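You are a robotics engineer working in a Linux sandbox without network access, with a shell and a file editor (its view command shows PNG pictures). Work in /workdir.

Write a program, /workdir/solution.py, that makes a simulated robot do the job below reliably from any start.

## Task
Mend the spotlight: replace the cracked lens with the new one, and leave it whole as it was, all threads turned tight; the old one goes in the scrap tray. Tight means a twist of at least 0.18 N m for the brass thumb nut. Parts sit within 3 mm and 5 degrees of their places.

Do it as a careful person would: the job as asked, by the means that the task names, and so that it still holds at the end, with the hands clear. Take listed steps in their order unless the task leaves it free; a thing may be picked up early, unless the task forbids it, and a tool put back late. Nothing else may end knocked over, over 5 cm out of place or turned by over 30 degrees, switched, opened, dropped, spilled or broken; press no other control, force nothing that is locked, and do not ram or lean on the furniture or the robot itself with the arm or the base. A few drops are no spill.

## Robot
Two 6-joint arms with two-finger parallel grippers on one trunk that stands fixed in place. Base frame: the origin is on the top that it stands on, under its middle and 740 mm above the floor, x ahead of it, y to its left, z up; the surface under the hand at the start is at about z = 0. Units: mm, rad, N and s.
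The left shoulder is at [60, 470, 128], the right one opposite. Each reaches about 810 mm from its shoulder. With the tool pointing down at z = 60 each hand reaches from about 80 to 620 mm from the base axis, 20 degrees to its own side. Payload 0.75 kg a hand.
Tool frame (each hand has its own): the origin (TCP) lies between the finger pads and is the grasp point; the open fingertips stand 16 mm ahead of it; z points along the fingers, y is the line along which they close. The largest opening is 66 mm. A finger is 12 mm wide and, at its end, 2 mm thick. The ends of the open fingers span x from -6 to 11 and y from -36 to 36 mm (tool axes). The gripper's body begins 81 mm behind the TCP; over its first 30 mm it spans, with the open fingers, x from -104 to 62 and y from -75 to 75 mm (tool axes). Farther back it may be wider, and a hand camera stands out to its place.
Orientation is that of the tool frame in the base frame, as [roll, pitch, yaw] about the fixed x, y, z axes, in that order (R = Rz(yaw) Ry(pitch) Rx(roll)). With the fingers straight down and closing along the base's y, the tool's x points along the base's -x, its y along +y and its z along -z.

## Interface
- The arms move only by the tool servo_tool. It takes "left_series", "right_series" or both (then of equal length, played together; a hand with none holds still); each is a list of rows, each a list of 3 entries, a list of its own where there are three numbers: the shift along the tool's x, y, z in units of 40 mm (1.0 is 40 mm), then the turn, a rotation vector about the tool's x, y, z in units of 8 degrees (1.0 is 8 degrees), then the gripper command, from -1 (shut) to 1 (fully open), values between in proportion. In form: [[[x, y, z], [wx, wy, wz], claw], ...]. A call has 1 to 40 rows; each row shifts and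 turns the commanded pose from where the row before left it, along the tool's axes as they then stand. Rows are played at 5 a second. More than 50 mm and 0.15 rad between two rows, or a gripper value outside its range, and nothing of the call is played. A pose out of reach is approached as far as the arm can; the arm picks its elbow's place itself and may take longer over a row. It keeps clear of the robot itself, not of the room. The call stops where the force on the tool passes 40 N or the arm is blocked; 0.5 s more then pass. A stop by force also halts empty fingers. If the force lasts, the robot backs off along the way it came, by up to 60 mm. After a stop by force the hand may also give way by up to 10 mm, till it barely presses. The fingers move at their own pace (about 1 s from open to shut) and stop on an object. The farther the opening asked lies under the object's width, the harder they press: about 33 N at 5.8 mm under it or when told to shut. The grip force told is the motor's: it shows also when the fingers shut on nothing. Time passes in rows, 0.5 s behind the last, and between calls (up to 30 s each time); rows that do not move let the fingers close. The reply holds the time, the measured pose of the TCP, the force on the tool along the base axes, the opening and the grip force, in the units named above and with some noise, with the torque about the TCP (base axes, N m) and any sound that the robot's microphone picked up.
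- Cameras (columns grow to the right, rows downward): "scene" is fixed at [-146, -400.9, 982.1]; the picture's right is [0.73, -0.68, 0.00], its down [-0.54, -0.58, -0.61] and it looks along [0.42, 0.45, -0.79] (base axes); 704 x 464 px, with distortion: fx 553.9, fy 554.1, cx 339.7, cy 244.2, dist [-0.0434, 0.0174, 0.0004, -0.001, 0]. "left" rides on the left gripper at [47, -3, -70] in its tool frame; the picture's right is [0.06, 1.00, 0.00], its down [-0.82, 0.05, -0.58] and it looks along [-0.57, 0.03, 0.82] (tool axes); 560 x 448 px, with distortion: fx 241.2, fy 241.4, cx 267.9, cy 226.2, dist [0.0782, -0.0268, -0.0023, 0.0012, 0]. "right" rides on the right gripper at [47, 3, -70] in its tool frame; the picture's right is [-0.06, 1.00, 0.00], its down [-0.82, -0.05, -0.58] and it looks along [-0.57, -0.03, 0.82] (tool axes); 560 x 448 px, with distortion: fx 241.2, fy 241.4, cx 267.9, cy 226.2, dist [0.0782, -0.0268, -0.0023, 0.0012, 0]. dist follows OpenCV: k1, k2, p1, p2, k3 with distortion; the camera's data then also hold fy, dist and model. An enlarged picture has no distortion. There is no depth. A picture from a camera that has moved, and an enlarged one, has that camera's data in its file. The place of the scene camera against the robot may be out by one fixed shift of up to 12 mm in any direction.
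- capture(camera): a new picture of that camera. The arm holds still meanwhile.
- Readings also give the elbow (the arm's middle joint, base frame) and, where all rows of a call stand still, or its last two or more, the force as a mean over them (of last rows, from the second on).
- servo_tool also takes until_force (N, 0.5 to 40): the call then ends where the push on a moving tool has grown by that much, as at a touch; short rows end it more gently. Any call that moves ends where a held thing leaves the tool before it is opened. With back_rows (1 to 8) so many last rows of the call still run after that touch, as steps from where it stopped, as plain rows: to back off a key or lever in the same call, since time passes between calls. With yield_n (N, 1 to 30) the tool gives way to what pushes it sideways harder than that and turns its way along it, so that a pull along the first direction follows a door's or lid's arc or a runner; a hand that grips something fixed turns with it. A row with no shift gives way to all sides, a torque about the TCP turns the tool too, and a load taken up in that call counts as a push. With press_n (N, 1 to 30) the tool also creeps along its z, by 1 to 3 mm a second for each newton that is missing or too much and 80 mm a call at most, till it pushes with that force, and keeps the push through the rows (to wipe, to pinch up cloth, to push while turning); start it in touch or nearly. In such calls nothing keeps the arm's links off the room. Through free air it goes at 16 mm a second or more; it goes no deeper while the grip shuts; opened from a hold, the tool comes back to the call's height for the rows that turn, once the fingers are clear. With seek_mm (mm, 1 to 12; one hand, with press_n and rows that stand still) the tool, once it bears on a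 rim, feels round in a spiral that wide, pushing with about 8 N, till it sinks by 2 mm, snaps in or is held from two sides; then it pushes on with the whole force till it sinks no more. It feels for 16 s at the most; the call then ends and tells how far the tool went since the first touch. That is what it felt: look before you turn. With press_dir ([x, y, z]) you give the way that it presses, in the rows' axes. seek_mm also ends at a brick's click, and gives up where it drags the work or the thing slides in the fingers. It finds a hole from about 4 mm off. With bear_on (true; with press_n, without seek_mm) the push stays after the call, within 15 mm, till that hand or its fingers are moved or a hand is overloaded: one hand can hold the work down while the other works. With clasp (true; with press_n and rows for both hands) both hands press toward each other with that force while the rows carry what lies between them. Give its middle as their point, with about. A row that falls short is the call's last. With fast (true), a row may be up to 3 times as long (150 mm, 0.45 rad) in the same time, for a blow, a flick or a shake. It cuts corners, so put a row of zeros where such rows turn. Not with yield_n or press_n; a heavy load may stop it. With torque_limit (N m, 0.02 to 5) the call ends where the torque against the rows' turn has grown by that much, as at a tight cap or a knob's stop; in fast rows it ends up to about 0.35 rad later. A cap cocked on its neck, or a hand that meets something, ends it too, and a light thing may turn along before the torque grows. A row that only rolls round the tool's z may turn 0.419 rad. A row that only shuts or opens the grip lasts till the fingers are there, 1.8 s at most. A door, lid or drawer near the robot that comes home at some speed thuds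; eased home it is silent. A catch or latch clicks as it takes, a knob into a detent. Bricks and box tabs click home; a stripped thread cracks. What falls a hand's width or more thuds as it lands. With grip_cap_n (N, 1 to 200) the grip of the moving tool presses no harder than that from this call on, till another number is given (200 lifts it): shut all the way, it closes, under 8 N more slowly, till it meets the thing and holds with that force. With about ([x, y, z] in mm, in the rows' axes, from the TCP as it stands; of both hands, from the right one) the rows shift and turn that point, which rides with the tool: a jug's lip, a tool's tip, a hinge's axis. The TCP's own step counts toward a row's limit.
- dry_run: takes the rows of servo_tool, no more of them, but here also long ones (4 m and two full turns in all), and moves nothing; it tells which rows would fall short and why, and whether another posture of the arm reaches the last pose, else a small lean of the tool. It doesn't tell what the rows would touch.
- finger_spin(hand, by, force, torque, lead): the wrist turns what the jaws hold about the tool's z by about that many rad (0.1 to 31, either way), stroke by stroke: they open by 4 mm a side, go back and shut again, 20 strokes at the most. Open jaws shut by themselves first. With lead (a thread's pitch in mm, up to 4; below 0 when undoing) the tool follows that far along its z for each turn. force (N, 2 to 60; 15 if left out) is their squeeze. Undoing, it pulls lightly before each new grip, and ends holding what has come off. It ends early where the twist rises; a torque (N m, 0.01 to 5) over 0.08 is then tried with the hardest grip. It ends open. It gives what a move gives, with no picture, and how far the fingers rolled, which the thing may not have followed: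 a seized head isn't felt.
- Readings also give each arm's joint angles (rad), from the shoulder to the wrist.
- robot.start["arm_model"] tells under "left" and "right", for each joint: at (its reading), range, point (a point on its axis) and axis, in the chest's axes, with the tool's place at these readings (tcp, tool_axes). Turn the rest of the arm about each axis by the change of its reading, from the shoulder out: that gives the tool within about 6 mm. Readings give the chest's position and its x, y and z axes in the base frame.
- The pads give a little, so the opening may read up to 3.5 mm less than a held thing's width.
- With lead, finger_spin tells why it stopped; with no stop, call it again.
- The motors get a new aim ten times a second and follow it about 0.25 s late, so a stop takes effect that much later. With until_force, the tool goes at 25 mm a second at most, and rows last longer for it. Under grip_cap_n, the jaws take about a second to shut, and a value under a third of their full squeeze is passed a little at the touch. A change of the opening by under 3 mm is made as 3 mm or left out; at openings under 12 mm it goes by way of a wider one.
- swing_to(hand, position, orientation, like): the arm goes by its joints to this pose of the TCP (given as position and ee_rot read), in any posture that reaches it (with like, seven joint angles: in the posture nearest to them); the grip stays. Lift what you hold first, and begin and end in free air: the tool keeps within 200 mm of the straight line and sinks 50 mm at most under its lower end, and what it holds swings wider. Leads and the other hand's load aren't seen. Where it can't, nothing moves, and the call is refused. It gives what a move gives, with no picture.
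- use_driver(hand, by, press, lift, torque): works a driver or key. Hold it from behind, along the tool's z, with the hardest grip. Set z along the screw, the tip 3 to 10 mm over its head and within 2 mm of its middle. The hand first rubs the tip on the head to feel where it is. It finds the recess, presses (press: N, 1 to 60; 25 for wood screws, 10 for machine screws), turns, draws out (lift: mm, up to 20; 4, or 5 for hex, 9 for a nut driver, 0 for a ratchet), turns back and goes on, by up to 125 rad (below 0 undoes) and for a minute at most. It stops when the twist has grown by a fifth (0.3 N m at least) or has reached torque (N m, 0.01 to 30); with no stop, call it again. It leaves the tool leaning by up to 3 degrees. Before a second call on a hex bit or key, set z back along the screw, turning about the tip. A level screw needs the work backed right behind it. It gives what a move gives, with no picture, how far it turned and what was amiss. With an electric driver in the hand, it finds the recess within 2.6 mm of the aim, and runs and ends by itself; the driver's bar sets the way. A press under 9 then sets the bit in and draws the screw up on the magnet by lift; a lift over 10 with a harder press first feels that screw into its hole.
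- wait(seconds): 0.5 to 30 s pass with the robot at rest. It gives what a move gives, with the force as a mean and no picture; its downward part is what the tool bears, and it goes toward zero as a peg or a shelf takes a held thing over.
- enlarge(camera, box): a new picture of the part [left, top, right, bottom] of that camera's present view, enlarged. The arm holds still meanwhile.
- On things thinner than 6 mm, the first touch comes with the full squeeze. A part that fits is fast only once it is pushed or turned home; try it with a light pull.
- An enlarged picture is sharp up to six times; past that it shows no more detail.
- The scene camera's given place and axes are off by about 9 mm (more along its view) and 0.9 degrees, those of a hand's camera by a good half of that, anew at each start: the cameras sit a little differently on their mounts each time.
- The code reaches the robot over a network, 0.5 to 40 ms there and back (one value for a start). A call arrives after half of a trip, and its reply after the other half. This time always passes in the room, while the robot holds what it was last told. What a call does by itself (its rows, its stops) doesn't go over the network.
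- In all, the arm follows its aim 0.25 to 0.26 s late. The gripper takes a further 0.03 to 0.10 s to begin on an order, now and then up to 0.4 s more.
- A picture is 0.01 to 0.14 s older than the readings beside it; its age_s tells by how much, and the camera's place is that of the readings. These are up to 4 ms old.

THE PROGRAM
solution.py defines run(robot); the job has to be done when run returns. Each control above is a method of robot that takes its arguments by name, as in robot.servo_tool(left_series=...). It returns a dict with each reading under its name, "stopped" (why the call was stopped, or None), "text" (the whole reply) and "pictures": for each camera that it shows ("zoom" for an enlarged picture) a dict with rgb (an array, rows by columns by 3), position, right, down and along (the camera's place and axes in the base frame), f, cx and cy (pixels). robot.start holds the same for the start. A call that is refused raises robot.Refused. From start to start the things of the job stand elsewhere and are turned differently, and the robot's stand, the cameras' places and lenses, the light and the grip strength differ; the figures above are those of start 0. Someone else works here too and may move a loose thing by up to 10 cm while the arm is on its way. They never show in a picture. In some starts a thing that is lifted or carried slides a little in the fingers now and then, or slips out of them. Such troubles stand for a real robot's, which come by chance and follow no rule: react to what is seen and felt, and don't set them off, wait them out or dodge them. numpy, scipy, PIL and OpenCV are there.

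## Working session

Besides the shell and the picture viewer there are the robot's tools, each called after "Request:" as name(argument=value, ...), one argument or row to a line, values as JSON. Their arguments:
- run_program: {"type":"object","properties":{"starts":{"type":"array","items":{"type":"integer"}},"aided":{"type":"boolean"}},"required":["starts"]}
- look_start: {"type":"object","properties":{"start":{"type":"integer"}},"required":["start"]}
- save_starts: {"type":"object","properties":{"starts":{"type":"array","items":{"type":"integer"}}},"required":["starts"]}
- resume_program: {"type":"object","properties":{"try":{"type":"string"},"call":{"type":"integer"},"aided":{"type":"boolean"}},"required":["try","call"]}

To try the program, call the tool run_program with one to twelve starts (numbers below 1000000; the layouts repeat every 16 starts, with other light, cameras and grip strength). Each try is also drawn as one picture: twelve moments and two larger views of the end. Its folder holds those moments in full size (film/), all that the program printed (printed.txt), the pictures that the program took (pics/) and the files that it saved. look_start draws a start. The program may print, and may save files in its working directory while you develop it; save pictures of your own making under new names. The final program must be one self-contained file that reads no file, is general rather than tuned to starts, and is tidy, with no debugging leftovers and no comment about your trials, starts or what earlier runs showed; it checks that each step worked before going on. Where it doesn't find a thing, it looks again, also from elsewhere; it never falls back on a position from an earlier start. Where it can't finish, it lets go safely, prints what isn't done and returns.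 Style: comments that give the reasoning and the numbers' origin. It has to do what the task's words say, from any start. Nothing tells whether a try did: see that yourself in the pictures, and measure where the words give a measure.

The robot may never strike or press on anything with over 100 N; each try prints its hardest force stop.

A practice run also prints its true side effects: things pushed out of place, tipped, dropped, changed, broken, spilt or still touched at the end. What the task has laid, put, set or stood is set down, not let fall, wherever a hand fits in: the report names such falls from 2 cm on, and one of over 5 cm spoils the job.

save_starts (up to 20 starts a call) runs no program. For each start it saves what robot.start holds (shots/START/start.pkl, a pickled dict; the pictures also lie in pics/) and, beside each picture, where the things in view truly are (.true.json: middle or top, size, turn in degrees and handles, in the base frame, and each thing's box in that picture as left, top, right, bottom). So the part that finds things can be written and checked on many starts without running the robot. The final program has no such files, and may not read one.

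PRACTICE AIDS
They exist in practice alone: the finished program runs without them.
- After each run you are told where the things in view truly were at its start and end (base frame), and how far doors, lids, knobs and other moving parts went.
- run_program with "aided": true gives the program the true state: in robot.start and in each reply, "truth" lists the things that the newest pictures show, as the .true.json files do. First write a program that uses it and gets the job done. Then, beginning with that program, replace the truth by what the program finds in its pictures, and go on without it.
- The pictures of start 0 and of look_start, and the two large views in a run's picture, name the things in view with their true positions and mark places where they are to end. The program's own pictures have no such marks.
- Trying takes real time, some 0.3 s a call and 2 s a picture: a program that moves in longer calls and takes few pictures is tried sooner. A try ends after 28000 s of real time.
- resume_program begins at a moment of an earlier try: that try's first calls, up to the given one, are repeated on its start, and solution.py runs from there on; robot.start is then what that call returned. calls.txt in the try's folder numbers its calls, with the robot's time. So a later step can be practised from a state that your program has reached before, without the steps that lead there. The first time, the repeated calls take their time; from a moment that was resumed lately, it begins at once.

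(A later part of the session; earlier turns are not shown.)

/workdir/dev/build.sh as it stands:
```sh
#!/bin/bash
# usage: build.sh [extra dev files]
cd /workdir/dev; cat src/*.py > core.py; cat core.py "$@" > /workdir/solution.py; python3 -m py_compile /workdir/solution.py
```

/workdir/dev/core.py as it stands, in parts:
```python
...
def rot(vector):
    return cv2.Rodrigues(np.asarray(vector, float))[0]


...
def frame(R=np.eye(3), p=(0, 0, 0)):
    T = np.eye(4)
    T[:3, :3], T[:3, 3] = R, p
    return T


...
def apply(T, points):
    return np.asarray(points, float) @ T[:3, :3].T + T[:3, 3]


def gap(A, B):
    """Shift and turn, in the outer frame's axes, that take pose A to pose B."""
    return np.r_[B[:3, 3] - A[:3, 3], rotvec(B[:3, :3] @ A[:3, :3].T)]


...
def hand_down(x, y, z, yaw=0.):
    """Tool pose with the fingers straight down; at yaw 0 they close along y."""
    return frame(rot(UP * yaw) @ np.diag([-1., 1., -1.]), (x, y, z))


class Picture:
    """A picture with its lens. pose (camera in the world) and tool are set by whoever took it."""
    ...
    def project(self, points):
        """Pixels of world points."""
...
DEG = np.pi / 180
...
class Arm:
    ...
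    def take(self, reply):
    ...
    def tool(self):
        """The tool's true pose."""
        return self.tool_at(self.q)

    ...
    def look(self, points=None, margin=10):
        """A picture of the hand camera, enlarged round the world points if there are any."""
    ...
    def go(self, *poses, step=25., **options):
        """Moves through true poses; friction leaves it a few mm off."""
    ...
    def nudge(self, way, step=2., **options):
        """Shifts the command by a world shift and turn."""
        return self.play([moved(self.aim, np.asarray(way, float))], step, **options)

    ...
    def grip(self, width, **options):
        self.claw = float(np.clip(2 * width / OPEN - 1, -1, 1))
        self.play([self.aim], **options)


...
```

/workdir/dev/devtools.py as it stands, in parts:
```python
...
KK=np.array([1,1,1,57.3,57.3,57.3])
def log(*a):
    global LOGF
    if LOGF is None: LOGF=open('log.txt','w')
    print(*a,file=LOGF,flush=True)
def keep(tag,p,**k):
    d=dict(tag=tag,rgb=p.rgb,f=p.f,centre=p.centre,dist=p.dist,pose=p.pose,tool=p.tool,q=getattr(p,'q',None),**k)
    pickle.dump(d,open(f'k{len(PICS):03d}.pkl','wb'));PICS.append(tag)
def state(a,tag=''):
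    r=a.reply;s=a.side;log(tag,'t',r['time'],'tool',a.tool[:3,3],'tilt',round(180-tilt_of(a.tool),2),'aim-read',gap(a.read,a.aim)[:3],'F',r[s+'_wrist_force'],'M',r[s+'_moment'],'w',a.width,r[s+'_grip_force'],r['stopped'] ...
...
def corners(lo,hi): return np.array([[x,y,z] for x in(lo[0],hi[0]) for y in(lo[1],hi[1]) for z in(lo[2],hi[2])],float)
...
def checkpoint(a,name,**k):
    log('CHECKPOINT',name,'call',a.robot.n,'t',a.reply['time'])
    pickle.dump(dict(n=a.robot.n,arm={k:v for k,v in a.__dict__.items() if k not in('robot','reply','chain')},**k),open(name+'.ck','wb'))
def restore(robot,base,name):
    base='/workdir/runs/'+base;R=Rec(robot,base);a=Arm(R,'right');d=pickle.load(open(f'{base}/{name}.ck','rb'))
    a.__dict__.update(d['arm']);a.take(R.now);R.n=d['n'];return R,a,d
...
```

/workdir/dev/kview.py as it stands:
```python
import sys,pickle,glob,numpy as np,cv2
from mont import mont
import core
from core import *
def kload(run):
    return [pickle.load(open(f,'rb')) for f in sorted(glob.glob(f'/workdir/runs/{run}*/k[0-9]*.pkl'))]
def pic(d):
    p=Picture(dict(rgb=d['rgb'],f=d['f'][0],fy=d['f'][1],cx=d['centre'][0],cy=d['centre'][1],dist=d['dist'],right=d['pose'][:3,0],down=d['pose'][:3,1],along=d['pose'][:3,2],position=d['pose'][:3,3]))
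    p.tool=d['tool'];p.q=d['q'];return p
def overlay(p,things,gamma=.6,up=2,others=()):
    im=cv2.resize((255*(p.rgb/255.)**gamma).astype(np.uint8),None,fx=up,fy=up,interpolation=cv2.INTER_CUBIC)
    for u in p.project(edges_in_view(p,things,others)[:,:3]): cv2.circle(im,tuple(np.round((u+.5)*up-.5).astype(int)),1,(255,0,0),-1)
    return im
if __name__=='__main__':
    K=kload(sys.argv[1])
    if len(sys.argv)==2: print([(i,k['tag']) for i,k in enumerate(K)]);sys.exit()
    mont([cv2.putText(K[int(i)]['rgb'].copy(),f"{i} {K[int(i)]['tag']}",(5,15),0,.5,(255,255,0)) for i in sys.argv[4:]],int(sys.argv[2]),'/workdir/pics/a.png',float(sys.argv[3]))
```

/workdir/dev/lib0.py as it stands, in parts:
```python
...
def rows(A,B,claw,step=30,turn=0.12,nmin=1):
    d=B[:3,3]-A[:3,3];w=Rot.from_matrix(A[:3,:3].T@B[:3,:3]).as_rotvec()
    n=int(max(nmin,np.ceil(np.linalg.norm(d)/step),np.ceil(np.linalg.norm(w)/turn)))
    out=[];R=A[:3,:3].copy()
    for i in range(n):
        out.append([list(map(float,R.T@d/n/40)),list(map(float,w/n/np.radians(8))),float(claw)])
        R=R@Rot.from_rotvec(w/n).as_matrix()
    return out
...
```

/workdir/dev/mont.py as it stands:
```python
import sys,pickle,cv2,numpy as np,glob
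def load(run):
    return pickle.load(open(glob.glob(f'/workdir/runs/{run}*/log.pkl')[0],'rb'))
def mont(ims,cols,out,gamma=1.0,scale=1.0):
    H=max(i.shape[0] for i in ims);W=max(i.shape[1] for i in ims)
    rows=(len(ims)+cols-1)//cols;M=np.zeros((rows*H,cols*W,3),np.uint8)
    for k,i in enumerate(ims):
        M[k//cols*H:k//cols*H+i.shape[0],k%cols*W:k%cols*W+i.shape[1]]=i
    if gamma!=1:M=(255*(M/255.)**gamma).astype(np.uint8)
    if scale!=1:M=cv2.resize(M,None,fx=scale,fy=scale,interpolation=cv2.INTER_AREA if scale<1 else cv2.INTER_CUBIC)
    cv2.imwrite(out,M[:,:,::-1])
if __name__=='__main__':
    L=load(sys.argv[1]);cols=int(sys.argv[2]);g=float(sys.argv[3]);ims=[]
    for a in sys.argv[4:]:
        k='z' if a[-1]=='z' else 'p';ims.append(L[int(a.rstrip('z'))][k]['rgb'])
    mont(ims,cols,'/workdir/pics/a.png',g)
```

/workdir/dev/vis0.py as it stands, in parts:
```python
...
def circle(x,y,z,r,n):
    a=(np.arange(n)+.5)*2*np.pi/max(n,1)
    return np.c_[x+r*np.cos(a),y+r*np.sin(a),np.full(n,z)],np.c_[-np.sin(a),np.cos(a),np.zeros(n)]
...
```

Request:
run_program(
  starts=[1,2,3,4,5,6],
)

```text
start 1: the program ran to its end; ended at 29 s after 12 calls; force stops 0; side effects: none; picture: runs/013_start1/film.png
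truly, at the start (base frame, mm): new lens middle [295.0, 115.0, 9.0], turned -91.0 degrees; lens retainer middle [290.0, -80.0, 137.0], turned -90.0 degrees; light shade middle [290.0, -80.0, 174.0], turned -90.0 degrees; brass thumb nut middle [290.0, -20.0, 160.0], turned -90.0 degrees; brass thumb nut middle [290.0, -140.0, 160.0], turned -90.0 degrees; cracked lens middle [290.0, -80.0, 134.0], turned -90.0 degrees; scrap tray top [466.0, -253.0, 4.0], turned -115.0 degrees; stopwatch middle [160.0, 340.0, 9.0], turned -78.0 degrees; scrap tray middle [466.0, -253.0, 15.0], turned -115.0 degrees
truly, at the end (base frame, mm): new lens middle [295.0, 115.0, 9.0], turned -91.0 degrees; lens retainer middle [290.0, -80.0, 137.0], turned -90.0 degrees; light shade middle [290.0, -80.0, 174.0], turned -90.0 degrees; brass thumb nut middle [290.0, -20.0, 160.0], turned -90.0 degrees; brass thumb nut middle [290.0, -140.0, 160.0], turned -90.0 degrees; cracked lens middle [290.0, -80.0, 134.0], turned -90.0 degrees; scrap tray top [466.0, -253.0, 4.0], turned -115.0 degrees; stopwatch middle [160.0, 340.0, 9.0], turned -78.0 degrees; scrap tray middle [466.0, -253.0, 15.0], turned -115.0 degrees
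4225 4266

start 2: the program ran to its end; ended at 30 s after 12 calls; force stops 0; side effects: none; picture: runs/013_start2/film.png
truly, at the start (base frame, mm): new lens middle [154.0, -2.0, 9.0], turned 41.0 degrees; lens retainer middle [290.0, -80.0, 137.0], turned -90.0 degrees; light shade middle [290.0, -80.0, 174.0], turned -90.0 degrees; brass thumb nut middle [290.0, -20.0, 160.0], turned -90.0 degrees; brass thumb nut middle [290.0, -140.0, 160.0], turned -90.0 degrees; cracked lens middle [290.0, -80.0, 134.0], turned -90.0 degrees; scrap tray top [449.0, -336.0, 4.0], turned -99.0 degrees; scrap tray middle [449.0, -336.0, 15.0], turned -99.0 degrees; stopwatch middle [160.0, 340.0, 9.0], turned -78.0 degrees; leaflet middle [555.0, 238.0, 133.0], turned -110.0 degrees
truly, at the end (base frame, mm): new lens middle [154.0, -2.0, 9.0], turned 41.0 degrees; lens retainer middle [290.0, -80.0, 137.0], turned -90.0 degrees; light shade middle [290.0, -80.0, 174.0], turned -90.0 degrees; brass thumb nut middle [290.0, -20.0, 160.0], turned -90.0 degrees; brass thumb nut middle [290.0, -140.0, 160.0], turned -90.0 degrees; cracked lens middle [290.0, -80.0, 134.0], turned -90.0 degrees; scrap tray top [449.0, -336.0, 4.0], turned -99.0 degrees; scrap tray middle [449.0, -336.0, 15.0], turned -99.0 degrees; stopwatch middle [160.0, 340.0, 9.0], turned -78.0 degrees; leaflet middle [555.0, 238.0, 133.0], turned -110.0 degrees
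4223 4269

start 3: the program ran to its end; ended at 29 s after 12 calls; force stops 0; side effects: none; picture: runs/013_start3/film.png
truly, at the start (base frame, mm): new lens middle [144.0, -21.0, 9.0], turned -130.0 degrees; lens retainer middle [290.0, -80.0, 137.0], turned -90.0 degrees; light shade middle [290.0, -80.0, 174.0], turned -90.0 degrees; brass thumb nut middle [290.0, -20.0, 160.0], turned -90.0 degrees; brass thumb nut middle [290.0, -140.0, 160.0], turned -90.0 degrees; cracked lens middle [290.0, -80.0, 134.0], turned -90.0 degrees; scrap tray top [247.0, -292.0, 4.0], turned -96.0 degrees; leaflet middle [461.0, 282.0, 133.0], turned -94.0 degrees; stopwatch middle [160.0, 340.0, 9.0], turned -78.0 degrees; scrap tray middle [247.0, -292.0, 15.0], turned -96.0 degrees
truly, at the end (base frame, mm): new lens middle [144.0, -21.0, 9.0], turned -130.0 degrees; lens retainer middle [290.0, -80.0, 137.0], turned -90.0 degrees; light shade middle [290.0, -80.0, 174.0], turned -90.0 degrees; brass thumb nut middle [290.0, -20.0, 160.0], turned -90.0 degrees; brass thumb nut middle [290.0, -140.0, 160.0], turned -90.0 degrees; cracked lens middle [290.0, -80.0, 134.0], turned -90.0 degrees; scrap tray top [247.0, -292.0, 4.0], turned -96.0 degrees; leaflet middle [461.0, 282.0, 133.0], turned -94.0 degrees; scrap tray middle [247.0, -292.0, 15.0], turned -96.0 degrees; stopwatch middle [160.0, 340.0, 9.0], turned -78.0 degrees
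4221 4265

start 4: the program ran to its end; ended at 29 s after 12 calls; force stops 0; side effects: none; picture: runs/013_start4/film.png
truly, at the start (base frame, mm): new lens middle [168.0, 29.0, 9.0], turned 120.0 degrees; lens retainer middle [290.0, -80.0, 137.0], turned -90.0 degrees; light shade middle [290.0, -80.0, 174.0], turned -90.0 degrees; brass thumb nut middle [290.0, -20.0, 160.0], turned -90.0 degrees; brass thumb nut middle [290.0, -140.0, 160.0], turned -90.0 degrees; cracked lens middle [290.0, -80.0, 134.0], turned -90.0 degrees; scrap tray top [386.0, -383.0, 4.0], turned -103.0 degrees; scrap tray middle [386.0, -383.0, 15.0], turned -103.0 degrees; leaflet middle [497.0, 292.0, 133.0], turned -110.0 degrees; stopwatch middle [160.0, 340.0, 9.0], turned -78.0 degrees
truly, at the end (base frame, mm): new lens middle [168.0, 29.0, 9.0], turned 120.0 degrees; lens retainer middle [290.0, -80.0, 137.0], turned -90.0 degrees; light shade middle [290.0, -80.0, 174.0], turned -90.0 degrees; brass thumb nut middle [290.0, -20.0, 160.0], turned -90.0 degrees; brass thumb nut middle [290.0, -140.0, 160.0], turned -90.0 degrees; cracked lens middle [290.0, -80.0, 134.0], turned -90.0 degrees; scrap tray top [386.0, -383.0, 4.0], turned -103.0 degrees; scrap tray middle [386.0, -383.0, 15.0], turned -103.0 degrees; leaflet middle [497.0, 292.0, 133.0], turned -110.0 degrees; stopwatch middle [160.0, 340.0, 9.0], turned -78.0 degrees; small carton middle [640.0, -340.0, 30.0], turned -84.0 degrees
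4222 4266

start 5: the program ran to its end; ended at 29 s after 12 calls; force stops 0; side effects: none; picture: runs/013_start5/film.png
truly, at the start (base frame, mm): new lens middle [246.0, -220.0, 9.0], turned -28.0 degrees; lens retainer middle [290.0, -80.0, 137.0], turned -90.0 degrees; light shade middle [290.0, -80.0, 174.0], turned -90.0 degrees; brass thumb nut middle [290.0, -20.0, 160.0], turned -90.0 degrees; brass thumb nut middle [290.0, -140.0, 160.0], turned -90.0 degrees; cracked lens middle [290.0, -80.0, 134.0], turned -90.0 degrees; scrap tray top [490.0, -336.0, 4.0], turned -87.0 degrees; leaflet middle [449.0, 315.0, 133.0], turned -89.0 degrees; stopwatch middle [160.0, 340.0, 9.0], turned -78.0 degrees; scrap tray middle [490.0, -336.0, 15.0], turned -87.0 degrees
truly, at the end (base frame, mm): new lens middle [246.0, -220.0, 9.0], turned -28.0 degrees; lens retainer middle [290.0, -80.0, 137.0], turned -90.0 degrees; light shade middle [290.0, -80.0, 174.0], turned -90.0 degrees; brass thumb nut middle [290.0, -20.0, 160.0], turned -90.0 degrees; brass thumb nut middle [290.0, -140.0, 160.0], turned -90.0 degrees; cracked lens middle [290.0, -80.0, 134.0], turned -90.0 degrees; scrap tray top [490.0, -336.0, 4.0], turned -87.0 degrees; leaflet middle [449.0, 315.0, 133.0], turned -89.0 degrees; stopwatch middle [160.0, 340.0, 9.0], turned -78.0 degrees; scrap tray middle [490.0, -336.0, 15.0], turned -87.0 degrees
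4246 4289

start 6: the program ran to its end; ended at 29 s after 12 calls; force stops 0; side effects: none; picture: runs/013_start6/film.png
truly, at the start (base frame, mm): new lens middle [175.0, -58.0, 9.0], turned 95.0 degrees; lens retainer middle [290.0, -80.0, 137.0], turned -90.0 degrees; light shade middle [290.0, -80.0, 174.0], turned -90.0 degrees; brass thumb nut middle [290.0, -20.0, 160.0], turned -90.0 degrees; brass thumb nut middle [290.0, -140.0, 160.0], turned -90.0 degrees; cracked lens middle [290.0, -80.0, 134.0], turned -90.0 degrees; scrap tray top [377.0, -350.0, 4.0], turned -95.0 degrees; scrap tray middle [377.0, -350.0, 15.0], turned -95.0 degrees; stopwatch middle [160.0, 340.0, 9.0], turned -78.0 degrees
truly, at the end (base frame, mm): new lens middle [175.0, -58.0, 9.0], turned 95.0 degrees; lens retainer middle [290.0, -80.0, 137.0], turned -90.0 degrees; light shade middle [290.0, -80.0, 174.0], turned -90.0 degrees; brass thumb nut middle [290.0, -20.0, 160.0], turned -90.0 degrees; brass thumb nut middle [290.0, -140.0, 160.0], turned -90.0 degrees; cracked lens middle [290.0, -80.0, 134.0], turned -90.0 degrees; scrap tray top [377.0, -350.0, 4.0], turned -95.0 degrees; scrap tray middle [377.0, -350.0, 15.0], turned -95.0 degrees; stopwatch middle [160.0, 340.0, 9.0], turned -78.0 degrees
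4249 4290
```

```bash
cd /workdir; for f in runs/013*/log.txt; do cat $f | tr '\n' ' '; echo; done
```

```text
4224.509889602661 23.832303047180176 33.68404817581177 37.92953276634216 41.33584141731262 
4223.14554476738 26.3353533744812 36.6390061378479 41.5089590549469 45.45318293571472 
4220.521169662476 24.803873777389526 36.454365253448486 40.90631723403931 44.88479566574097 
4222.0439889431 24.397406339645386 35.5158588886261 40.735687494277954 44.21116542816162 
4246.0533220767975 25.149970293045044 35.89234399795532 39.65924596786499 42.784804821014404 
4249.050772190094 23.779958724975586 34.217442750930786 37.536508560180664 40.46879005432129 
```

```bash
cd /workdir/dev; cat > x4.py <<'EOF'
def roll(a,angle,lift=0.,**o):
    n=int(np.ceil(abs(angle)/.41));rows=[]
    for i in range(n):
        rows.append([[0,0,-lift/n/40],[0,0,angle/n/(8*DEG)],a.claw])
    a.aim=a.aim@frame(rot((0,0,angle)),(0,0,-lift))
    a.take(a.robot.servo_tool(right_series=rows,**o))
def nuts(robot):
    r=robot.capture(camera='scene');return [(t['centre'],t['yaw'],t['tilt']) for t in r.get('truth',[]) if 'nut' in t['name']]
def run(robot):
    robot,a,d=restore(robot,'011_start1','low');state(a,'resumed')
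    roll(a,2.8-a.q[5]);state(a,'wound');log(a.q)
    for k in range(14):
        a.grip(0);state(a,'shut');z0=a.tool[2,3]
        roll(a,-5.6,1.);state(a,'turned')
        a.nudge([0,0,7,0,0,0],3.5);state(a,'pull');log(k,nuts(robot))
        keep('pull',a.look(),S=a.spot,width=a.width)
        if a.tool[2,3]-z0>4.5: break
        a.nudge([0,0,-7,0,0,0],3.5)
        a.grip(34);roll(a,5.6);state(a,'wound')
    checkpoint(a,'off')
EOF
./build.sh devtools.py x3.py x4.py
```

```text
(no output)
```

Request:
resume_program(
  try="011_start1",
  call=34,
  aided=true,
)

```text
start 1: the program ran to its end; ended at 143 s after 70 calls; force stops 0; side effects: spot nut is still touched; picture: runs/014_start1/film.png
truly, at the start (base frame, mm): new lens middle [295.0, 115.0, 9.0], turned -91.0 degrees; lens retainer middle [290.0, -80.0, 137.0], turned -90.0 degrees; light shade middle [290.0, -80.0, 174.0], turned -90.0 degrees; brass thumb nut middle [290.0, -20.0, 160.0], turned -90.0 degrees; brass thumb nut middle [290.0, -140.0, 160.0], turned -90.0 degrees; cracked lens middle [290.0, -80.0, 134.0], turned -90.0 degrees; scrap tray top [466.0, -253.0, 4.0], turned -115.0 degrees; stopwatch middle [160.0, 340.0, 9.0], turned -78.0 degrees; scrap tray middle [466.0, -253.0, 15.0], turned -115.0 degrees
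truly, at the end (base frame, mm): new lens middle [295.0, 115.0, 9.0], turned -91.0 degrees; lens retainer middle [290.0, -80.0, 137.0], turned -90.0 degrees; light shade middle [290.0, -80.0, 174.0], turned -90.0 degrees; brass thumb nut middle [290.0, -20.0, 160.0], turned -90.0 degrees; brass thumb nut middle [289.0, -141.0, 172.0], turned -72.0 degrees; cracked lens middle [290.0, -80.0, 134.0], turned -90.0 degrees; scrap tray top [466.0, -253.0, 4.0], turned -115.0 degrees; scrap tray middle [466.0, -253.0, 15.0], turned -115.0 degrees; leaflet middle [550.0, 99.0, 133.0], turned -79.0 degrees; stopwatch middle [160.0, 340.0, 9.0], turned -78.0 degrees; small carton middle [640.0, -340.0, 30.0], turned -84.0 degrees
```

```bash
cd /workdir; cat runs/014*/log.txt | cut -c1-260
```

```text
resumed t 53.2 tool [ 291.18 -138.09  175.98] tilt 0.22 aim-read [-0.86 -2.04 -1.55] F [-0.3, 1.1, 3.5] M [-0.06, 0.13, 0.05] w 36.0 0.1 None
wound t 55.6 tool [ 290.9  -139.39  172.94] tilt 0.31 aim-read [-0.56 -0.74  1.45] F [-3.8, -5.5, -2.1] M [0.1, -0.06, 0.08] w 36.0 0.0 None
[ 0.96  0.17  1.55 -0.03  1.45  2.79]
shut t 56.5 tool [ 289.6  -139.09  172.86] tilt 0.46 aim-read [ 0.74 -1.04  1.55] F [-4.0, -3.7, 0.3] M [0.06, -0.16, 0.17] w 24.1 32.8 None
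turned t 60.0 tool [ 288.97 -138.3   173.43] tilt 0.56 aim-read [ 1.33 -1.81  1.95] F [-0.9, 1.8, 4.2] M [-0.17, 0.06, -0.13] w 23.8 33.3 None
pull t 60.9 tool [ 288.96 -138.2   173.42] tilt 0.82 aim-read [ 1.33 -1.91  8.95] F [-5.0, -4.6, -10.7] M [0.22, -0.07, -0.12] w 23.8 33.0 None
0 [([290.0, -20.0, 160.0], -90.0, 0), ([290.0, -140.0, 161.0], -129.0, 0)]
wound t 67.2 tool [ 292.3  -138.19  173.56] tilt 0.26 aim-read [-1.97 -1.91  1.85] F [1.1, 2.6, 1.2] M [0.0, 0.03, 0.08] w 34.0 0.0 None
shut t 68.1 tool [ 289.77 -137.3   173.55] tilt 0.46 aim-read [ 0.53 -2.81  1.85] F [-0.6, 0.2, 1.5] M [0.05, 0.12, 0.07] w 23.1 33.1 None
turned t 71.4 tool [ 290.07 -137.6   174.05] tilt 0.41 aim-read [ 0.22 -2.47  2.34] F [-0.2, 1.8, 1.8] M [-0.13, -0.11, -0.1] w 22.8 33.5 None
pull t 72.4 tool [ 290.06 -137.5   174.13] tilt 0.76 aim-read [ 0.22 -2.57  9.24] F [-5.1, -4.3, -11.8] M [0.19, -0.23, -0.1] w 22.8 33.0 None
1 [([290.0, -20.0, 160.0], -90.0, 0), ([290.0, -140.0, 162.0], -166.0, 0)]
wound t 78.7 tool [ 292.71 -138.77  172.43] tilt 0.66 aim-read [-2.38 -1.27  3.94] F [0.9, 2.0, -1.2] M [0.04, -0.08, 0.12] w 33.7 0.0 None
shut t 79.8 tool [ 290.09 -137.48  172.46] tilt 0.83 aim-read [ 0.22 -2.57  3.94] F [0.7, 4.5, -0.5] M [-0.15, 0.12, 0.14] w 22.8 33.0 None
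turned t 83.1 tool [ 289.97 -137.6   173.03] tilt 0.72 aim-read [ 0.31 -2.43  4.34] F [-0.4, 4.4, -1.3] M [-0.18, -0.11, -0.12] w 22.8 32.9 None
pull t 84.1 tool [ 289.87 -137.5   173.13] tilt 0.77 aim-read [ 0.41 -2.53 11.24] F [-2.6, -2.1, -15.7] M [0.18, -0.27, -0.13] w 22.8 33.2 None
2 [([290.0, -20.0, 160.0], -90.0, 0), ([290.0, -140.0, 163.0], 151.0, 0)]
wound t 90.3 tool [ 291.49 -137.79  173.84] tilt 0.55 aim-read [-1.19 -2.23  3.54] F [1.4, 2.9, -0.1] M [0.03, 0.05, 0.08] w 33.7 0.1 None
shut t 91.4 tool [ 289.88 -137.09  173.76] tilt 0.67 aim-read [ 0.41 -2.93  3.64] F [-0.7, 1.2, 0.2] M [-0.1, -0.04, 0.01] w 22.8 33.2 None
turned t 94.8 tool [ 290.17 -137.5   174.24] tilt 0.67 aim-read [ 0.1  -2.5   4.14] F [0.2, 4.7, 1.7] M [-0.28, -0.11, -0.1] w 22.8 32.2 None
pull t 95.7 tool [ 290.17 -137.4   174.35] tilt 0.61 aim-read [ 0.1  -2.6  11.04] F [-3.1, -2.3, -15.3] M [0.17, -0.23, -0.08] w 22.8 33.6 None
3 [([290.0, -20.0, 160.0], -90.0, 0), ([290.0, -140.0, 164.0], 107.0, 0)]
wound t 101.9 tool [ 291.49 -137.79  174.75] tilt 0.58 aim-read [-1.2  -2.2   3.64] F [0.0, 0.7, -1.2] M [0.1, -0.03, 0.09] w 33.7 0.0 None
shut t 103.0 tool [ 289.86 -137.5   174.83] tilt 0.8 aim-read [ 0.4  -2.5   3.54] F [-1.3, 1.1, 0.5] M [0.06, 0.08, 0.12] w 22.8 33.4 None
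turned t 106.3 tool [ 290.06 -137.4   175.54] tilt 0.67 aim-read [ 0.19 -2.56  3.84] F [0.6, 3.6, 0.0] M [-0.22, -0.12, -0.13] w 22.8 33.4 None
pull t 107.3 tool [ 290.06 -137.3   175.63] tilt 0.81 aim-read [ 0.19 -2.66 10.74] F [-3.1, -2.5, -15.8] M [0.24, -0.26, -0.1] w 22.8 33.0 None
4 [([290.0, -20.0, 160.0], -90.0, 0), ([290.0, -140.0, 165.0], 62.0, 0)]
wound t 113.5 tool [ 291.18 -138.89  175.92] tilt 0.87 aim-read [-0.91 -1.06  3.44] F [-0.3, -0.1, -1.9] M [0.14, -0.05, 0.09] w 33.7 0.1 None
shut t 114.4 tool [ 289.77 -137.5   175.94] tilt 0.91 aim-read [ 0.49 -2.46  3.44] F [3.7, 6.6, 1.5] M [-0.12, 0.12, 0.07] w 22.8 33.1 None
turned t 117.7 tool [ 289.65 -137.71  176.53] tilt 0.88 aim-read [ 0.58 -2.22  3.84] F [0.3, 3.6, -0.7] M [-0.08, -0.14, -0.14] w 22.8 32.9 None
pull t 118.7 tool [ 289.64 -137.51  176.7 ] tilt 1.3 aim-read [ 0.58 -2.42 10.64] F [-4.2, -4.4, -15.2] M [0.23, -0.21, -0.17] w 22.8 32.9 None
5 [([290.0, -20.0, 160.0], -90.0, 0), ([290.0, -140.0, 166.0], 17.0, 0)]
wound t 124.9 tool [ 291.67 -137.6   176.42] tilt 0.84 aim-read [-1.42 -2.32  3.94] F [2.9, 5.2, -0.8] M [-0.06, 0.11, 0.12] w 33.7 0.2 None
shut t 126.0 tool [ 289.96 -137.1   176.44] tilt 0.93 aim-read [ 0.28 -2.82  3.94] F [-1.3, 0.8, 0.3] M [-0.03, -0.05, 0.05] w 22.8 32.9 None
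turned t 129.4 tool [ 290.56 -137.6   177.23] tilt 0.87 aim-read [-0.33 -2.28  4.14] F [1.1, 2.6, -2.7] M [-0.07, 0.09, -0.09] w 22.8 33.0 None
pull t 130.3 tool [ 290.34 -137.71  179.71] tilt 1.12 aim-read [-0.13 -2.18  8.64] F [-1.0, 1.4, -5.5] M [0.13, -0.12, -0.07] w 22.8 33.5 None
6 [([290.0, -20.0, 160.0], -90.0, 0), ([290.0, -141.0, 169.0], -28.0, 1)]
wound t 136.5 tool [ 291.77 -137.4   178.76] tilt 0.58 aim-read [-1.53 -2.48  2.64] F [1.5, 3.3, -0.2] M [0.08, -0.04, 0.08] w 33.7 0.1 None
shut t 137.4 tool [ 290.34 -136.62  178.54] tilt 0.68 aim-read [-0.13 -3.28  2.84] F [1.3, 3.5, 0.0] M [0.1, 0.01, 0.1] w 22.8 33.3 None
turned t 140.8 tool [ 290.75 -137.31  178.95] tilt 0.67 aim-read [-0.54 -2.55  3.44] F [1.0, 4.0, -1.6] M [-0.02, -0.03, -0.04] w 22.8 33.2 None
pull t 141.7 tool [ 290.43 -137.32  183.94] tilt 0.93 aim-read [-0.24 -2.55  5.44] F [-1.0, -0.3, -3.4] M [0.14, -0.04, -0.06] w 22.8 32.8 None
7 [([290.0, -20.0, 160.0], -90.0, 0), ([289.0, -141.0, 172.0], -72.0, 0)]
CHECKPOINT off call 104 t 142.8
```

```bash
cd /workdir; ls runs/014_start1/pics | head -30; ls runs/014_start1/film; python3 - <<'EOF'
import cv2,numpy as np,pickle,sys
sys.path.insert(0,'dev')
from core import *
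from mont import mont
ims=[]
for s in (0,1,3,6,8,12):
    st=pickle.load(open(f'shots/{s}/start.pkl','rb'));p=Picture(st['pictures']['scene'])
    for side in('left','right'):
        T=frame(Rotation.from_euler('xyz',st[side+'_ee_rot']).as_matrix(),st[side+'_position'])
        c=p.project(apply(T,(0,0,-80)))
        if not(60<c[0]<640 and 40<c[1]<420):continue
        up=3;im=cv2.resize((255*(p.rgb/255.)**.6).astype(np.uint8),None,fx=up,fy=up,interpolation=cv2.INTER_CUBIC)
        for z in(-81,-111):
            P=p.project(apply(T,[(-104,-75,z),(62,-75,z),(62,75,z),(-104,75,z)]));cv2.polylines(im,[((P+.5)*up).astype(np.int32)],True,(255,0,0))
        cv2.circle(im,tuple(((p.project(T[:3,3])+.5)*up).astype(int)),3,(0,255,0),-1)
        im=np.pad(im,((300,300),(300,300),(0,0)));x,y=(c*up+300).astype(int);ims.append(im[y-250:y+250,x-250:x+250])
mont(ims[:6],3,'pics/a.png');print(len(ims))
EOF
```

```text
043_right.json
043_right.png
049_scene.json
049_scene.png
051_right.json
051_right.png
060_scene.json
060_scene.png
062_right.json
062_right.png
071_scene.json
071_scene.png
073_right.json
073_right.png
082_scene.json
082_scene.png
084_right.json
084_right.png
092_scene.json
092_scene.png
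094_right.json
094_right.png
102_scene.json
102_scene.png
104_right.json
104_right.png
112_scene.json
112_scene.png
114_right.json
114_right.png
00_0s.png
01_22s.png
02_34s.png
03_52s.png
04_61s.png
05_72s.png
06_84s.png
07_96s.png
08_102s.png
09_119s.png
10_130s.png
11_143s.png
7
```

View /workdir/pics/a.png

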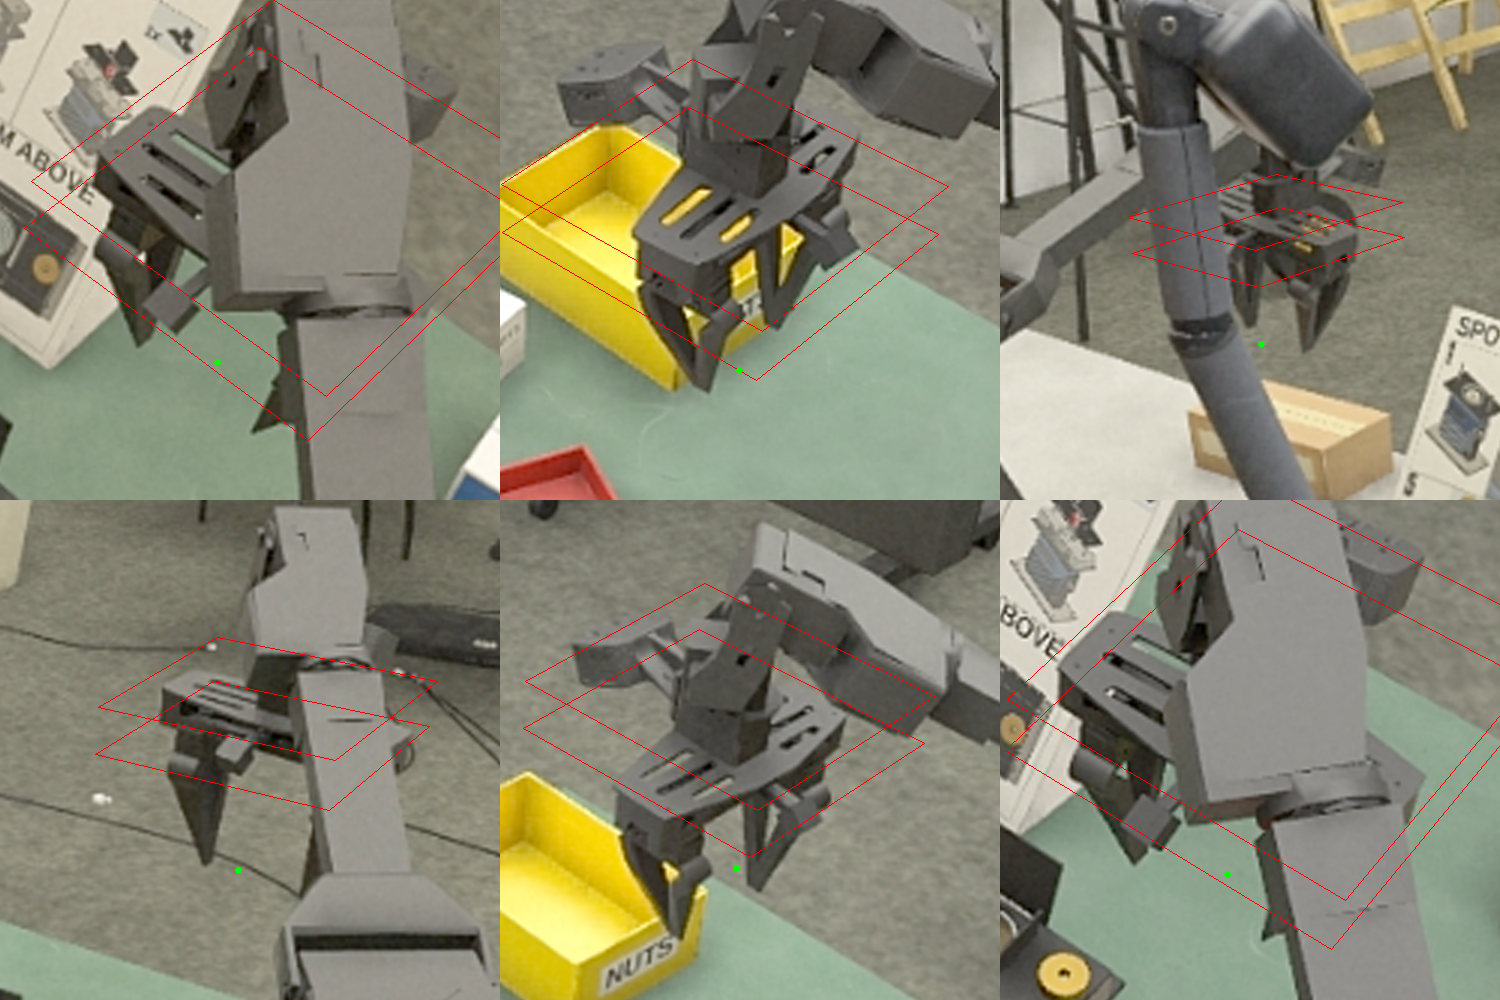

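```bash
cd /workdir/dev; cat > x4.py <<'EOF'
def roll(a,angle,lift=0.,**o):
    n=int(np.ceil(abs(angle)/.41));rows=[]
    for i in range(n):
        rows.append([[0,0,-lift/n/40],[0,0,angle/n/(8*DEG)],a.claw])
    a.aim=a.aim@frame(rot((0,0,angle)),(0,0,-lift))
    a.take(a.robot.servo_tool(right_series=rows,**o))
def where(robot,w):
    r=robot.capture(camera='scene');return [(t['centre'],t['yaw'],t['tilt']) for t in r.get('truth',[]) if w in t['name'] and 'centre' in t]
def shot(a,tag,pts=None,m=10): keep(tag,a.look(pts,m),S=a.spot,width=a.width)
def exact(a,G,n=2):
    for i in range(n):
        e=gap(a.tool,G);a.nudge(e*.8,3)
    log('  exact',gap(a.tool,G)*KK)
def down_to(a,z,step=3):
    a.nudge([0,0,z-a.tool[2,3],0,0,0],step)
def run(robot):
    robot,a,d=restore(robot,'014_start1','off');state(a,'resumed');S=a.spot
    shot(a,'nut held low',apply(a.tool,corners((-20,-20,0),(20,20,30))))
    a.nudge([0,0,25,0,0,0],5);roll(a,-.5-a.q[5]);state(a,'up')
    shot(a,'nut held',apply(a.tool,corners((-20,-20,0),(20,20,50))))
    a.go(hand_down(270,-220,230,np.pi/2),hand_down(160,-250,150,0.),hand_down(160,-250,45,0.));state(a,'over');shot(a,'over park')
    for i in range(14):
        a.nudge([0,0,-2.5,0,0,0],2.5);state(a,'touch')
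        if gap(a.read,a.aim)[2]<-12: break
    log(where(robot,'nut'));a.grip(40);a.nudge([0,0,50,0,0,0],8);shot(a,'parked');log(where(robot,'nut'))
    a.go(hand_down(200,-240,240,0.5),hand_down(290,-140,215,np.pi/2));shot(a,'stud',apply(S,corners((-15,-75,148),(15,-45,165))))
    a.go(hand_down(290,-125,215,np.pi/2));shot(a,'stud',apply(S,corners((-15,-75,148),(15,-45,165))))
    a.go(hand_down(290,-140,215,0));shot(a,'stud',apply(S,corners((-15,-75,148),(15,-45,165))))
    n=apply(S,(0,60,168));a.grip(36);a.go(hand_down(290,-140,230,0),hand_down(n[0],n[1],225,0),hand_down(n[0],n[1],195,0));exact(a,hand_down(n[0],n[1],195,0))
    roll(a,2.8-a.q[5]);down_to(a,174);state(a,'low');checkpoint(a,'low2')
    for k in range(14):
        a.grip(0);state(a,'shut');z0=a.tool[2,3]
        roll(a,-5.6,1.);state(a,'turned')
        if k>=4:
            a.nudge([0,0,9,0,0,0],4.5);state(a,'pull');log(k,where(robot,'nut'))
            if a.tool[2,3]-z0>3: break
            a.nudge([0,0,-9,0,0,0],4.5)
        a.grip(34);roll(a,5.6);state(a,'wound')
    a.nudge([0,0,20,0,0,0],5);roll(a,.5-a.q[5]);state(a,'up');shot(a,'nut held',apply(a.tool,corners((-20,-20,0),(20,20,50))))
    a.go(hand_down(n[0],n[1],245,.5),hand_down(250,-200,245,0),hand_down(210,-255,150,0.),hand_down(210,-255,45,0.));down_to(a,20);state(a,'set')
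    a.grip(40);a.nudge([0,0,50,0,0,0],8);shot(a,'parked');log(where(robot,'nut'))
    a.grip(66);a.go(hand_down(220,-240,240,0));c=apply(S,(0,0,0));a.go(hand_down(c[0],c[1],235,0),hand_down(c[0],c[1],205,0));exact(a,hand_down(c[0],c[1],205,0));shot(a,'over shade')
    checkpoint(a,'shade')
EOF
./build.sh devtools.py x3.py x4.py; tail -3 ../runs/014_start1/calls.txt
```

```text
102 141.7 s capture
103 142.8 s wait
104 142.8 s capture
```

Request:
resume_program(
  try="014_start1",
  call=104,
  aided=true,
)

```text
start 1: the program ran to its end; ended at 274 s after 96 calls; force stops 0; side effects: none; picture: runs/015_start1/film.png
truly, at the start (base frame, mm): new lens middle [295.0, 115.0, 9.0], turned -91.0 degrees; lens retainer middle [290.0, -80.0, 137.0], turned -90.0 degrees; light shade middle [290.0, -80.0, 174.0], turned -90.0 degrees; brass thumb nut middle [290.0, -20.0, 160.0], turned -90.0 degrees; brass thumb nut middle [290.0, -140.0, 160.0], turned -90.0 degrees; cracked lens middle [290.0, -80.0, 134.0], turned -90.0 degrees; scrap tray top [466.0, -253.0, 4.0], turned -115.0 degrees; stopwatch middle [160.0, 340.0, 9.0], turned -78.0 degrees; scrap tray middle [466.0, -253.0, 15.0], turned -115.0 degrees
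truly, at the end (base frame, mm): new lens middle [295.0, 115.0, 9.0], turned -91.0 degrees; lens retainer middle [290.0, -80.0, 137.0], turned -90.0 degrees; light shade middle [289.0, -81.0, 174.0], turned -90.0 degrees; brass thumb nut middle [214.0, -252.0, 9.0], turned 114.0 degrees; brass thumb nut middle [165.0, -246.0, 9.0], turned 69.0 degrees; cracked lens middle [290.0, -80.0, 134.0], turned -90.0 degrees; scrap tray middle [466.0, -253.0, 15.0], turned -115.0 degrees; leaflet middle [550.0, 99.0, 133.0], turned -79.0 degrees; stopwatch middle [160.0, 340.0, 9.0], turned -78.0 degrees
```

```bash
cd /workdir; cat runs/015*/log.txt | cut -c1-230; cd dev; python3 kview.py 015
```

```text
resumed t 142.8 tool [ 290.23 -137.83  184.52] tilt 1.07 aim-read [-0.04 -2.05  4.84] F [-0.7, 0.7, -2.8] M [0.15, -0.03, -0.05] w 22.8 32.8 None
up t 147.1 tool [ 290.95 -137.72  209.3 ] tilt 1.2 aim-read [-0.84 -2.25  5.04] F [0.5, 2.0, -3.8] M [0.1, -0.03, 0.07] w 22.8 32.7 None
over t 153.3 tool [ 164.43 -249.89   50.31] tilt 0.76 aim-read [-4.43 -0.1  -5.28] F [0.5, 0.2, 2.7] M [-0.09, 0.07, 0.08] w 22.8 33.2 None
touch t 155.1 tool [ 164.08 -249.4    46.82] tilt 0.81 aim-read [-4.03 -0.6  -4.28] F [0.9, 0.2, 3.1] M [-0.05, 0.08, 0.07] w 22.8 32.9 None
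touch t 155.8 tool [ 164.41 -249.1    44.93] tilt 0.81 aim-read [-4.33 -0.9  -4.88] F [1.2, -0.1, 1.6] M [-0.07, 0.13, 0.0] w 22.8 33.0 None
touch t 156.5 tool [ 164.24 -249.21   42.53] tilt 0.82 aim-read [-4.13 -0.8  -4.98] F [1.2, 0.1, 3.0] M [-0.07, 0.08, -0.01] w 22.8 32.9 None
touch t 157.3 tool [ 164.88 -248.61   40.14] tilt 0.78 aim-read [-4.73 -1.4  -5.08] F [0.1, -0.1, 2.2] M [-0.09, 0.11, -0.01] w 22.8 33.1 None
touch t 158.0 tool [ 165.03 -247.82   36.85] tilt 0.83 aim-read [-4.83 -2.2  -4.28] F [0.6, 0.8, 2.8] M [-0.09, 0.1, 0.04] w 22.8 32.8 None
touch t 158.7 tool [ 164.95 -248.02   34.96] tilt 0.83 aim-read [-4.73 -2.   -4.88] F [1.7, -1.2, 2.9] M [-0.12, 0.1, 0.01] w 22.8 33.0 None
touch t 159.4 tool [ 164.99 -248.32   31.85] tilt 0.76 aim-read [-4.73 -1.7  -4.28] F [1.1, -0.1, 2.5] M [-0.1, 0.1, 0.07] w 22.8 32.7 None
touch t 160.2 tool [ 165.04 -248.23   29.47] tilt 0.84 aim-read [-4.73 -1.8  -4.38] F [0.9, 0.1, 2.1] M [-0.09, 0.09, 0.09] w 22.8 33.4 None
touch t 160.9 tool [ 164.97 -248.33   27.16] tilt 0.77 aim-read [-4.63 -1.7  -4.58] F [1.0, -0.2, 2.8] M [-0.12, 0.1, 0.03] w 22.8 32.5 None
touch t 161.6 tool [ 165.52 -247.53   24.18] tilt 0.78 aim-read [-5.13 -2.5  -4.08] F [0.7, -0.9, 4.1] M [-0.1, 0.12, 0.01] w 22.8 33.2 None
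touch t 162.3 tool [ 165.66 -246.44   21.7 ] tilt 0.86 aim-read [-5.23 -3.6  -4.08] F [1.0, -0.6, 2.3] M [-0.1, 0.09, 0.04] w 22.8 32.5 None
touch t 163.1 tool [ 165.8  -246.94   19.9 ] tilt 0.86 aim-read [-5.33 -3.1  -4.78] F [0.4, -0.1, 8.8] M [-0.17, 0.13, -0.01] w 22.8 33.5 None
touch t 163.8 tool [ 165.9  -246.84   19.71] tilt 0.87 aim-read [-5.43 -3.2  -7.08] F [-1.1, -5.0, 19.2] M [-0.29, 0.21, 0.06] w 22.8 33.0 None
touch t 164.5 tool [ 166.12 -246.55   19.11] tilt 0.99 aim-read [-5.63 -3.5  -8.98] F [-2.0, -5.9, 23.5] M [-0.29, 0.23, -0.02] w 22.8 33.3 None
[([290.0, -20.0, 160.0], -90.0, 0), ([165.0, -246.0, 9.0], 69.0, 0)]
[([290.0, -20.0, 160.0], -90.0, 0), ([165.0, -246.0, 9.0], 69.0, 0)]
  exact [-0.98 -0.29  2.88  0.36 -0.23 -0.06]
low t 188.1 tool [288.4  -17.85 173.59] tilt 0.28 aim-read [-5.59 -2.23  8.68] F [6.8, 13.7, 3.1] M [-0.07, 0.09, 0.13] w 35.6 0.2 None
CHECKPOINT low2 call 148 t 188.1
shut t 189.0 tool [289.11 -17.94 173.29] tilt 0.3 aim-read [-6.29 -2.13  8.98] F [6.3, 12.4, 1.5] M [-0.16, -0.05, 0.09] w 24.4 32.8 None
turned t 192.4 tool [289.2  -17.85 174.3 ] tilt 0.34 aim-read [-6.41 -2.22  8.98] F [2.6, 6.8, 0.4] M [0.12, 0.12, -0.09] w 24.4 33.3 None
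wound t 196.6 tool [287.5  -19.26 175.48] tilt 0.22 aim-read [-4.71 -0.82  7.78] F [5.1, 8.0, 0.5] M [-0.09, -0.06, 0.08] w 34.3 0.1 None
shut t 197.7 tool [289.   -19.26 175.58] tilt 0.39 aim-read [-6.21 -0.82  7.68] F [8.8, 14.5, 2.8] M [-0.22, 0.16, 0.06] w 24.1 33.4 None
turned t 201.1 tool [288.5  -18.46 176.71] tilt 0.18 aim-read [-5.73 -1.6   7.58] F [1.7, 1.7, -7.1] M [0.32, 0.05, -0.13] w 23.8 33.5 None
wound t 205.3 tool [286.89 -18.58 178.4 ] tilt 0.17 aim-read [-4.13 -1.5   5.88] F [4.0, 5.6, 1.1] M [-0.14, -0.01, 0.08] w 34.0 0.0 None
shut t 206.2 tool [289.2  -18.87 178.6 ] tilt 0.48 aim-read [-6.43 -1.2   5.68] F [3.8, 6.5, 0.5] M [-0.08, 0.05, 0.08] w 22.8 33.2 None
turned t 209.6 tool [288.49 -18.28 179.52] tilt 0.52 aim-read [-5.76 -1.79  5.78] F [0.9, 2.2, -4.7] M [0.37, 0.02, -0.08] w 22.8 33.6 None
wound t 213.8 tool [286.79 -19.79 180.08] tilt 0.11 aim-read [-4.06 -0.29  5.18] F [0.2, -1.1, -2.1] M [-0.08, -0.08, 0.08] w 33.7 0.1 None
shut t 215.1 tool [288.81 -21.08 181.35] tilt 0.37 aim-read [-6.06  1.01  3.88] F [4.2, 6.0, 2.1] M [-0.18, 0.03, 0.12] w 22.8 33.3 None
turned t 218.5 tool [286.98 -20.1  182.06] tilt 0.29 aim-read [-4.28  0.03  4.18] F [-2.4, -5.4, -0.4] M [0.26, 0.13, -0.08] w 22.8 33.2 None
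wound t 222.8 tool [286.89 -19.61 183.28] tilt 0.17 aim-read [-4.18 -0.47  2.98] F [1.6, 0.0, -0.9] M [-0.04, 0.12, 0.1] w 33.7 0.0 None
shut t 223.9 tool [288.9 -19.7 183.5] tilt 0.39 aim-read [-6.18 -0.37  2.78] F [2.7, 3.2, 0.0] M [-0.13, -0.04, -0.04] w 22.8 32.7 None
turned t 227.3 tool [287.98 -19.01 184.5 ] tilt 0.41 aim-read [-5.3  -1.06  2.78] F [2.9, 4.1, -0.1] M [0.27, 0.21, -0.11] w 22.8 33.0 None
pull t 228.2 tool [288.   -18.82 184.68] tilt 0.37 aim-read [-5.3  -1.26 11.58] F [-5.3, -11.8, -16.9] M [0.27, -0.04, -0.13] w 22.8 32.6 None
4 [([165.0, -246.0, 9.0], 69.0, 0)]
wound t 233.4 tool [287.69 -18.71 184.1 ] tilt 0.2 aim-read [-5.   -1.36  3.18] F [2.1, 2.7, -0.5] M [-0.07, -0.03, 0.07] w 33.7 0.0 None
shut t 234.5 tool [288.99 -18.91 184.08] tilt 0.51 aim-read [-6.3  -1.16  3.18] F [2.0, 1.9, 0.6] M [-0.01, -0.1, 0.07] w 22.8 32.9 None
turned t 237.8 tool [288.29 -18.71 184.91] tilt 0.41 aim-read [-5.62 -1.34  3.38] F [2.6, 2.4, 0.3] M [0.26, 0.15, -0.1] w 22.8 33.3 None
pull t 238.8 tool [288.31 -18.52 185.17] tilt 0.65 aim-read [-5.62 -1.54 12.08] F [-5.7, -10.9, -18.6] M [0.33, -0.06, -0.12] w 22.8 32.6 None
5 [([290.0, -20.0, 166.0], 24.0, 0), ([165.0, -246.0, 9.0], 69.0, 0)]
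wound t 244.0 tool [287.79 -18.11 183.29] tilt 0.3 aim-read [-5.12 -1.94  4.98] F [5.9, 9.3, 2.0] M [-0.07, -0.03, 0.09] w 33.7 0.1 None
shut t 244.9 tool [288.9  -17.8  183.22] tilt 0.4 aim-read [-6.22 -2.24  5.08] F [7.6, 12.7, 3.2] M [-0.11, -0.03, 0.17] w 22.8 33.0 None
turned t 248.2 tool [288.99 -18.01 184.62] tilt 0.4 aim-read [-6.35 -2.03  4.68] F [1.1, 0.1, -0.2] M [0.2, -0.13, -0.11] w 22.8 33.3 None
pull t 249.1 tool [287.49 -19.98 195.59] tilt 0.08 aim-read [-4.85 -0.13  2.68] F [-3.4, -6.2, -5.0] M [0.12, -0.06, -0.12] w 22.8 33.2 None
6 [([165.0, -246.0, 9.0], 69.0, 0)]
up t 253.2 tool [286.01 -20.05 222.01] tilt 0.59 aim-read [-3.35 -0.23 -3.72] F [1.6, 2.0, 2.0] M [-0.08, 0.05, 0.05] w 22.8 33.3 None
set t 261.6 tool [ 215.77 -251.59   25.05] tilt 0.63 aim-read [ -5.44  -3.49 -12.48] F [-2.1, -2.8, 21.0] M [-0.21, 0.22, -0.01] w 22.8 33.1 None
[([214.0, -252.0, 9.0], 114.0, 0), ([165.0, -246.0, 9.0], 69.0, 0)]
  exact [ 0.93  0.58  3.08  0.6  -0.45 -0.01]
CHECKPOINT shade call 200 t 274.4
[(0, 'nut held low'), (1, 'nut held'), (2, 'over park'), (3, 'parked'), (4, 'stud'), (5, 'stud'), (6, 'stud'), (7, 'nut held'), (8, 'parked'), (9, 'over shade')]
```

```bash
cd /workdir/dev; python3 kview.py 015 3 .7 0 1 3 4 5 6 7 8 9
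```

```text
(no output)
```

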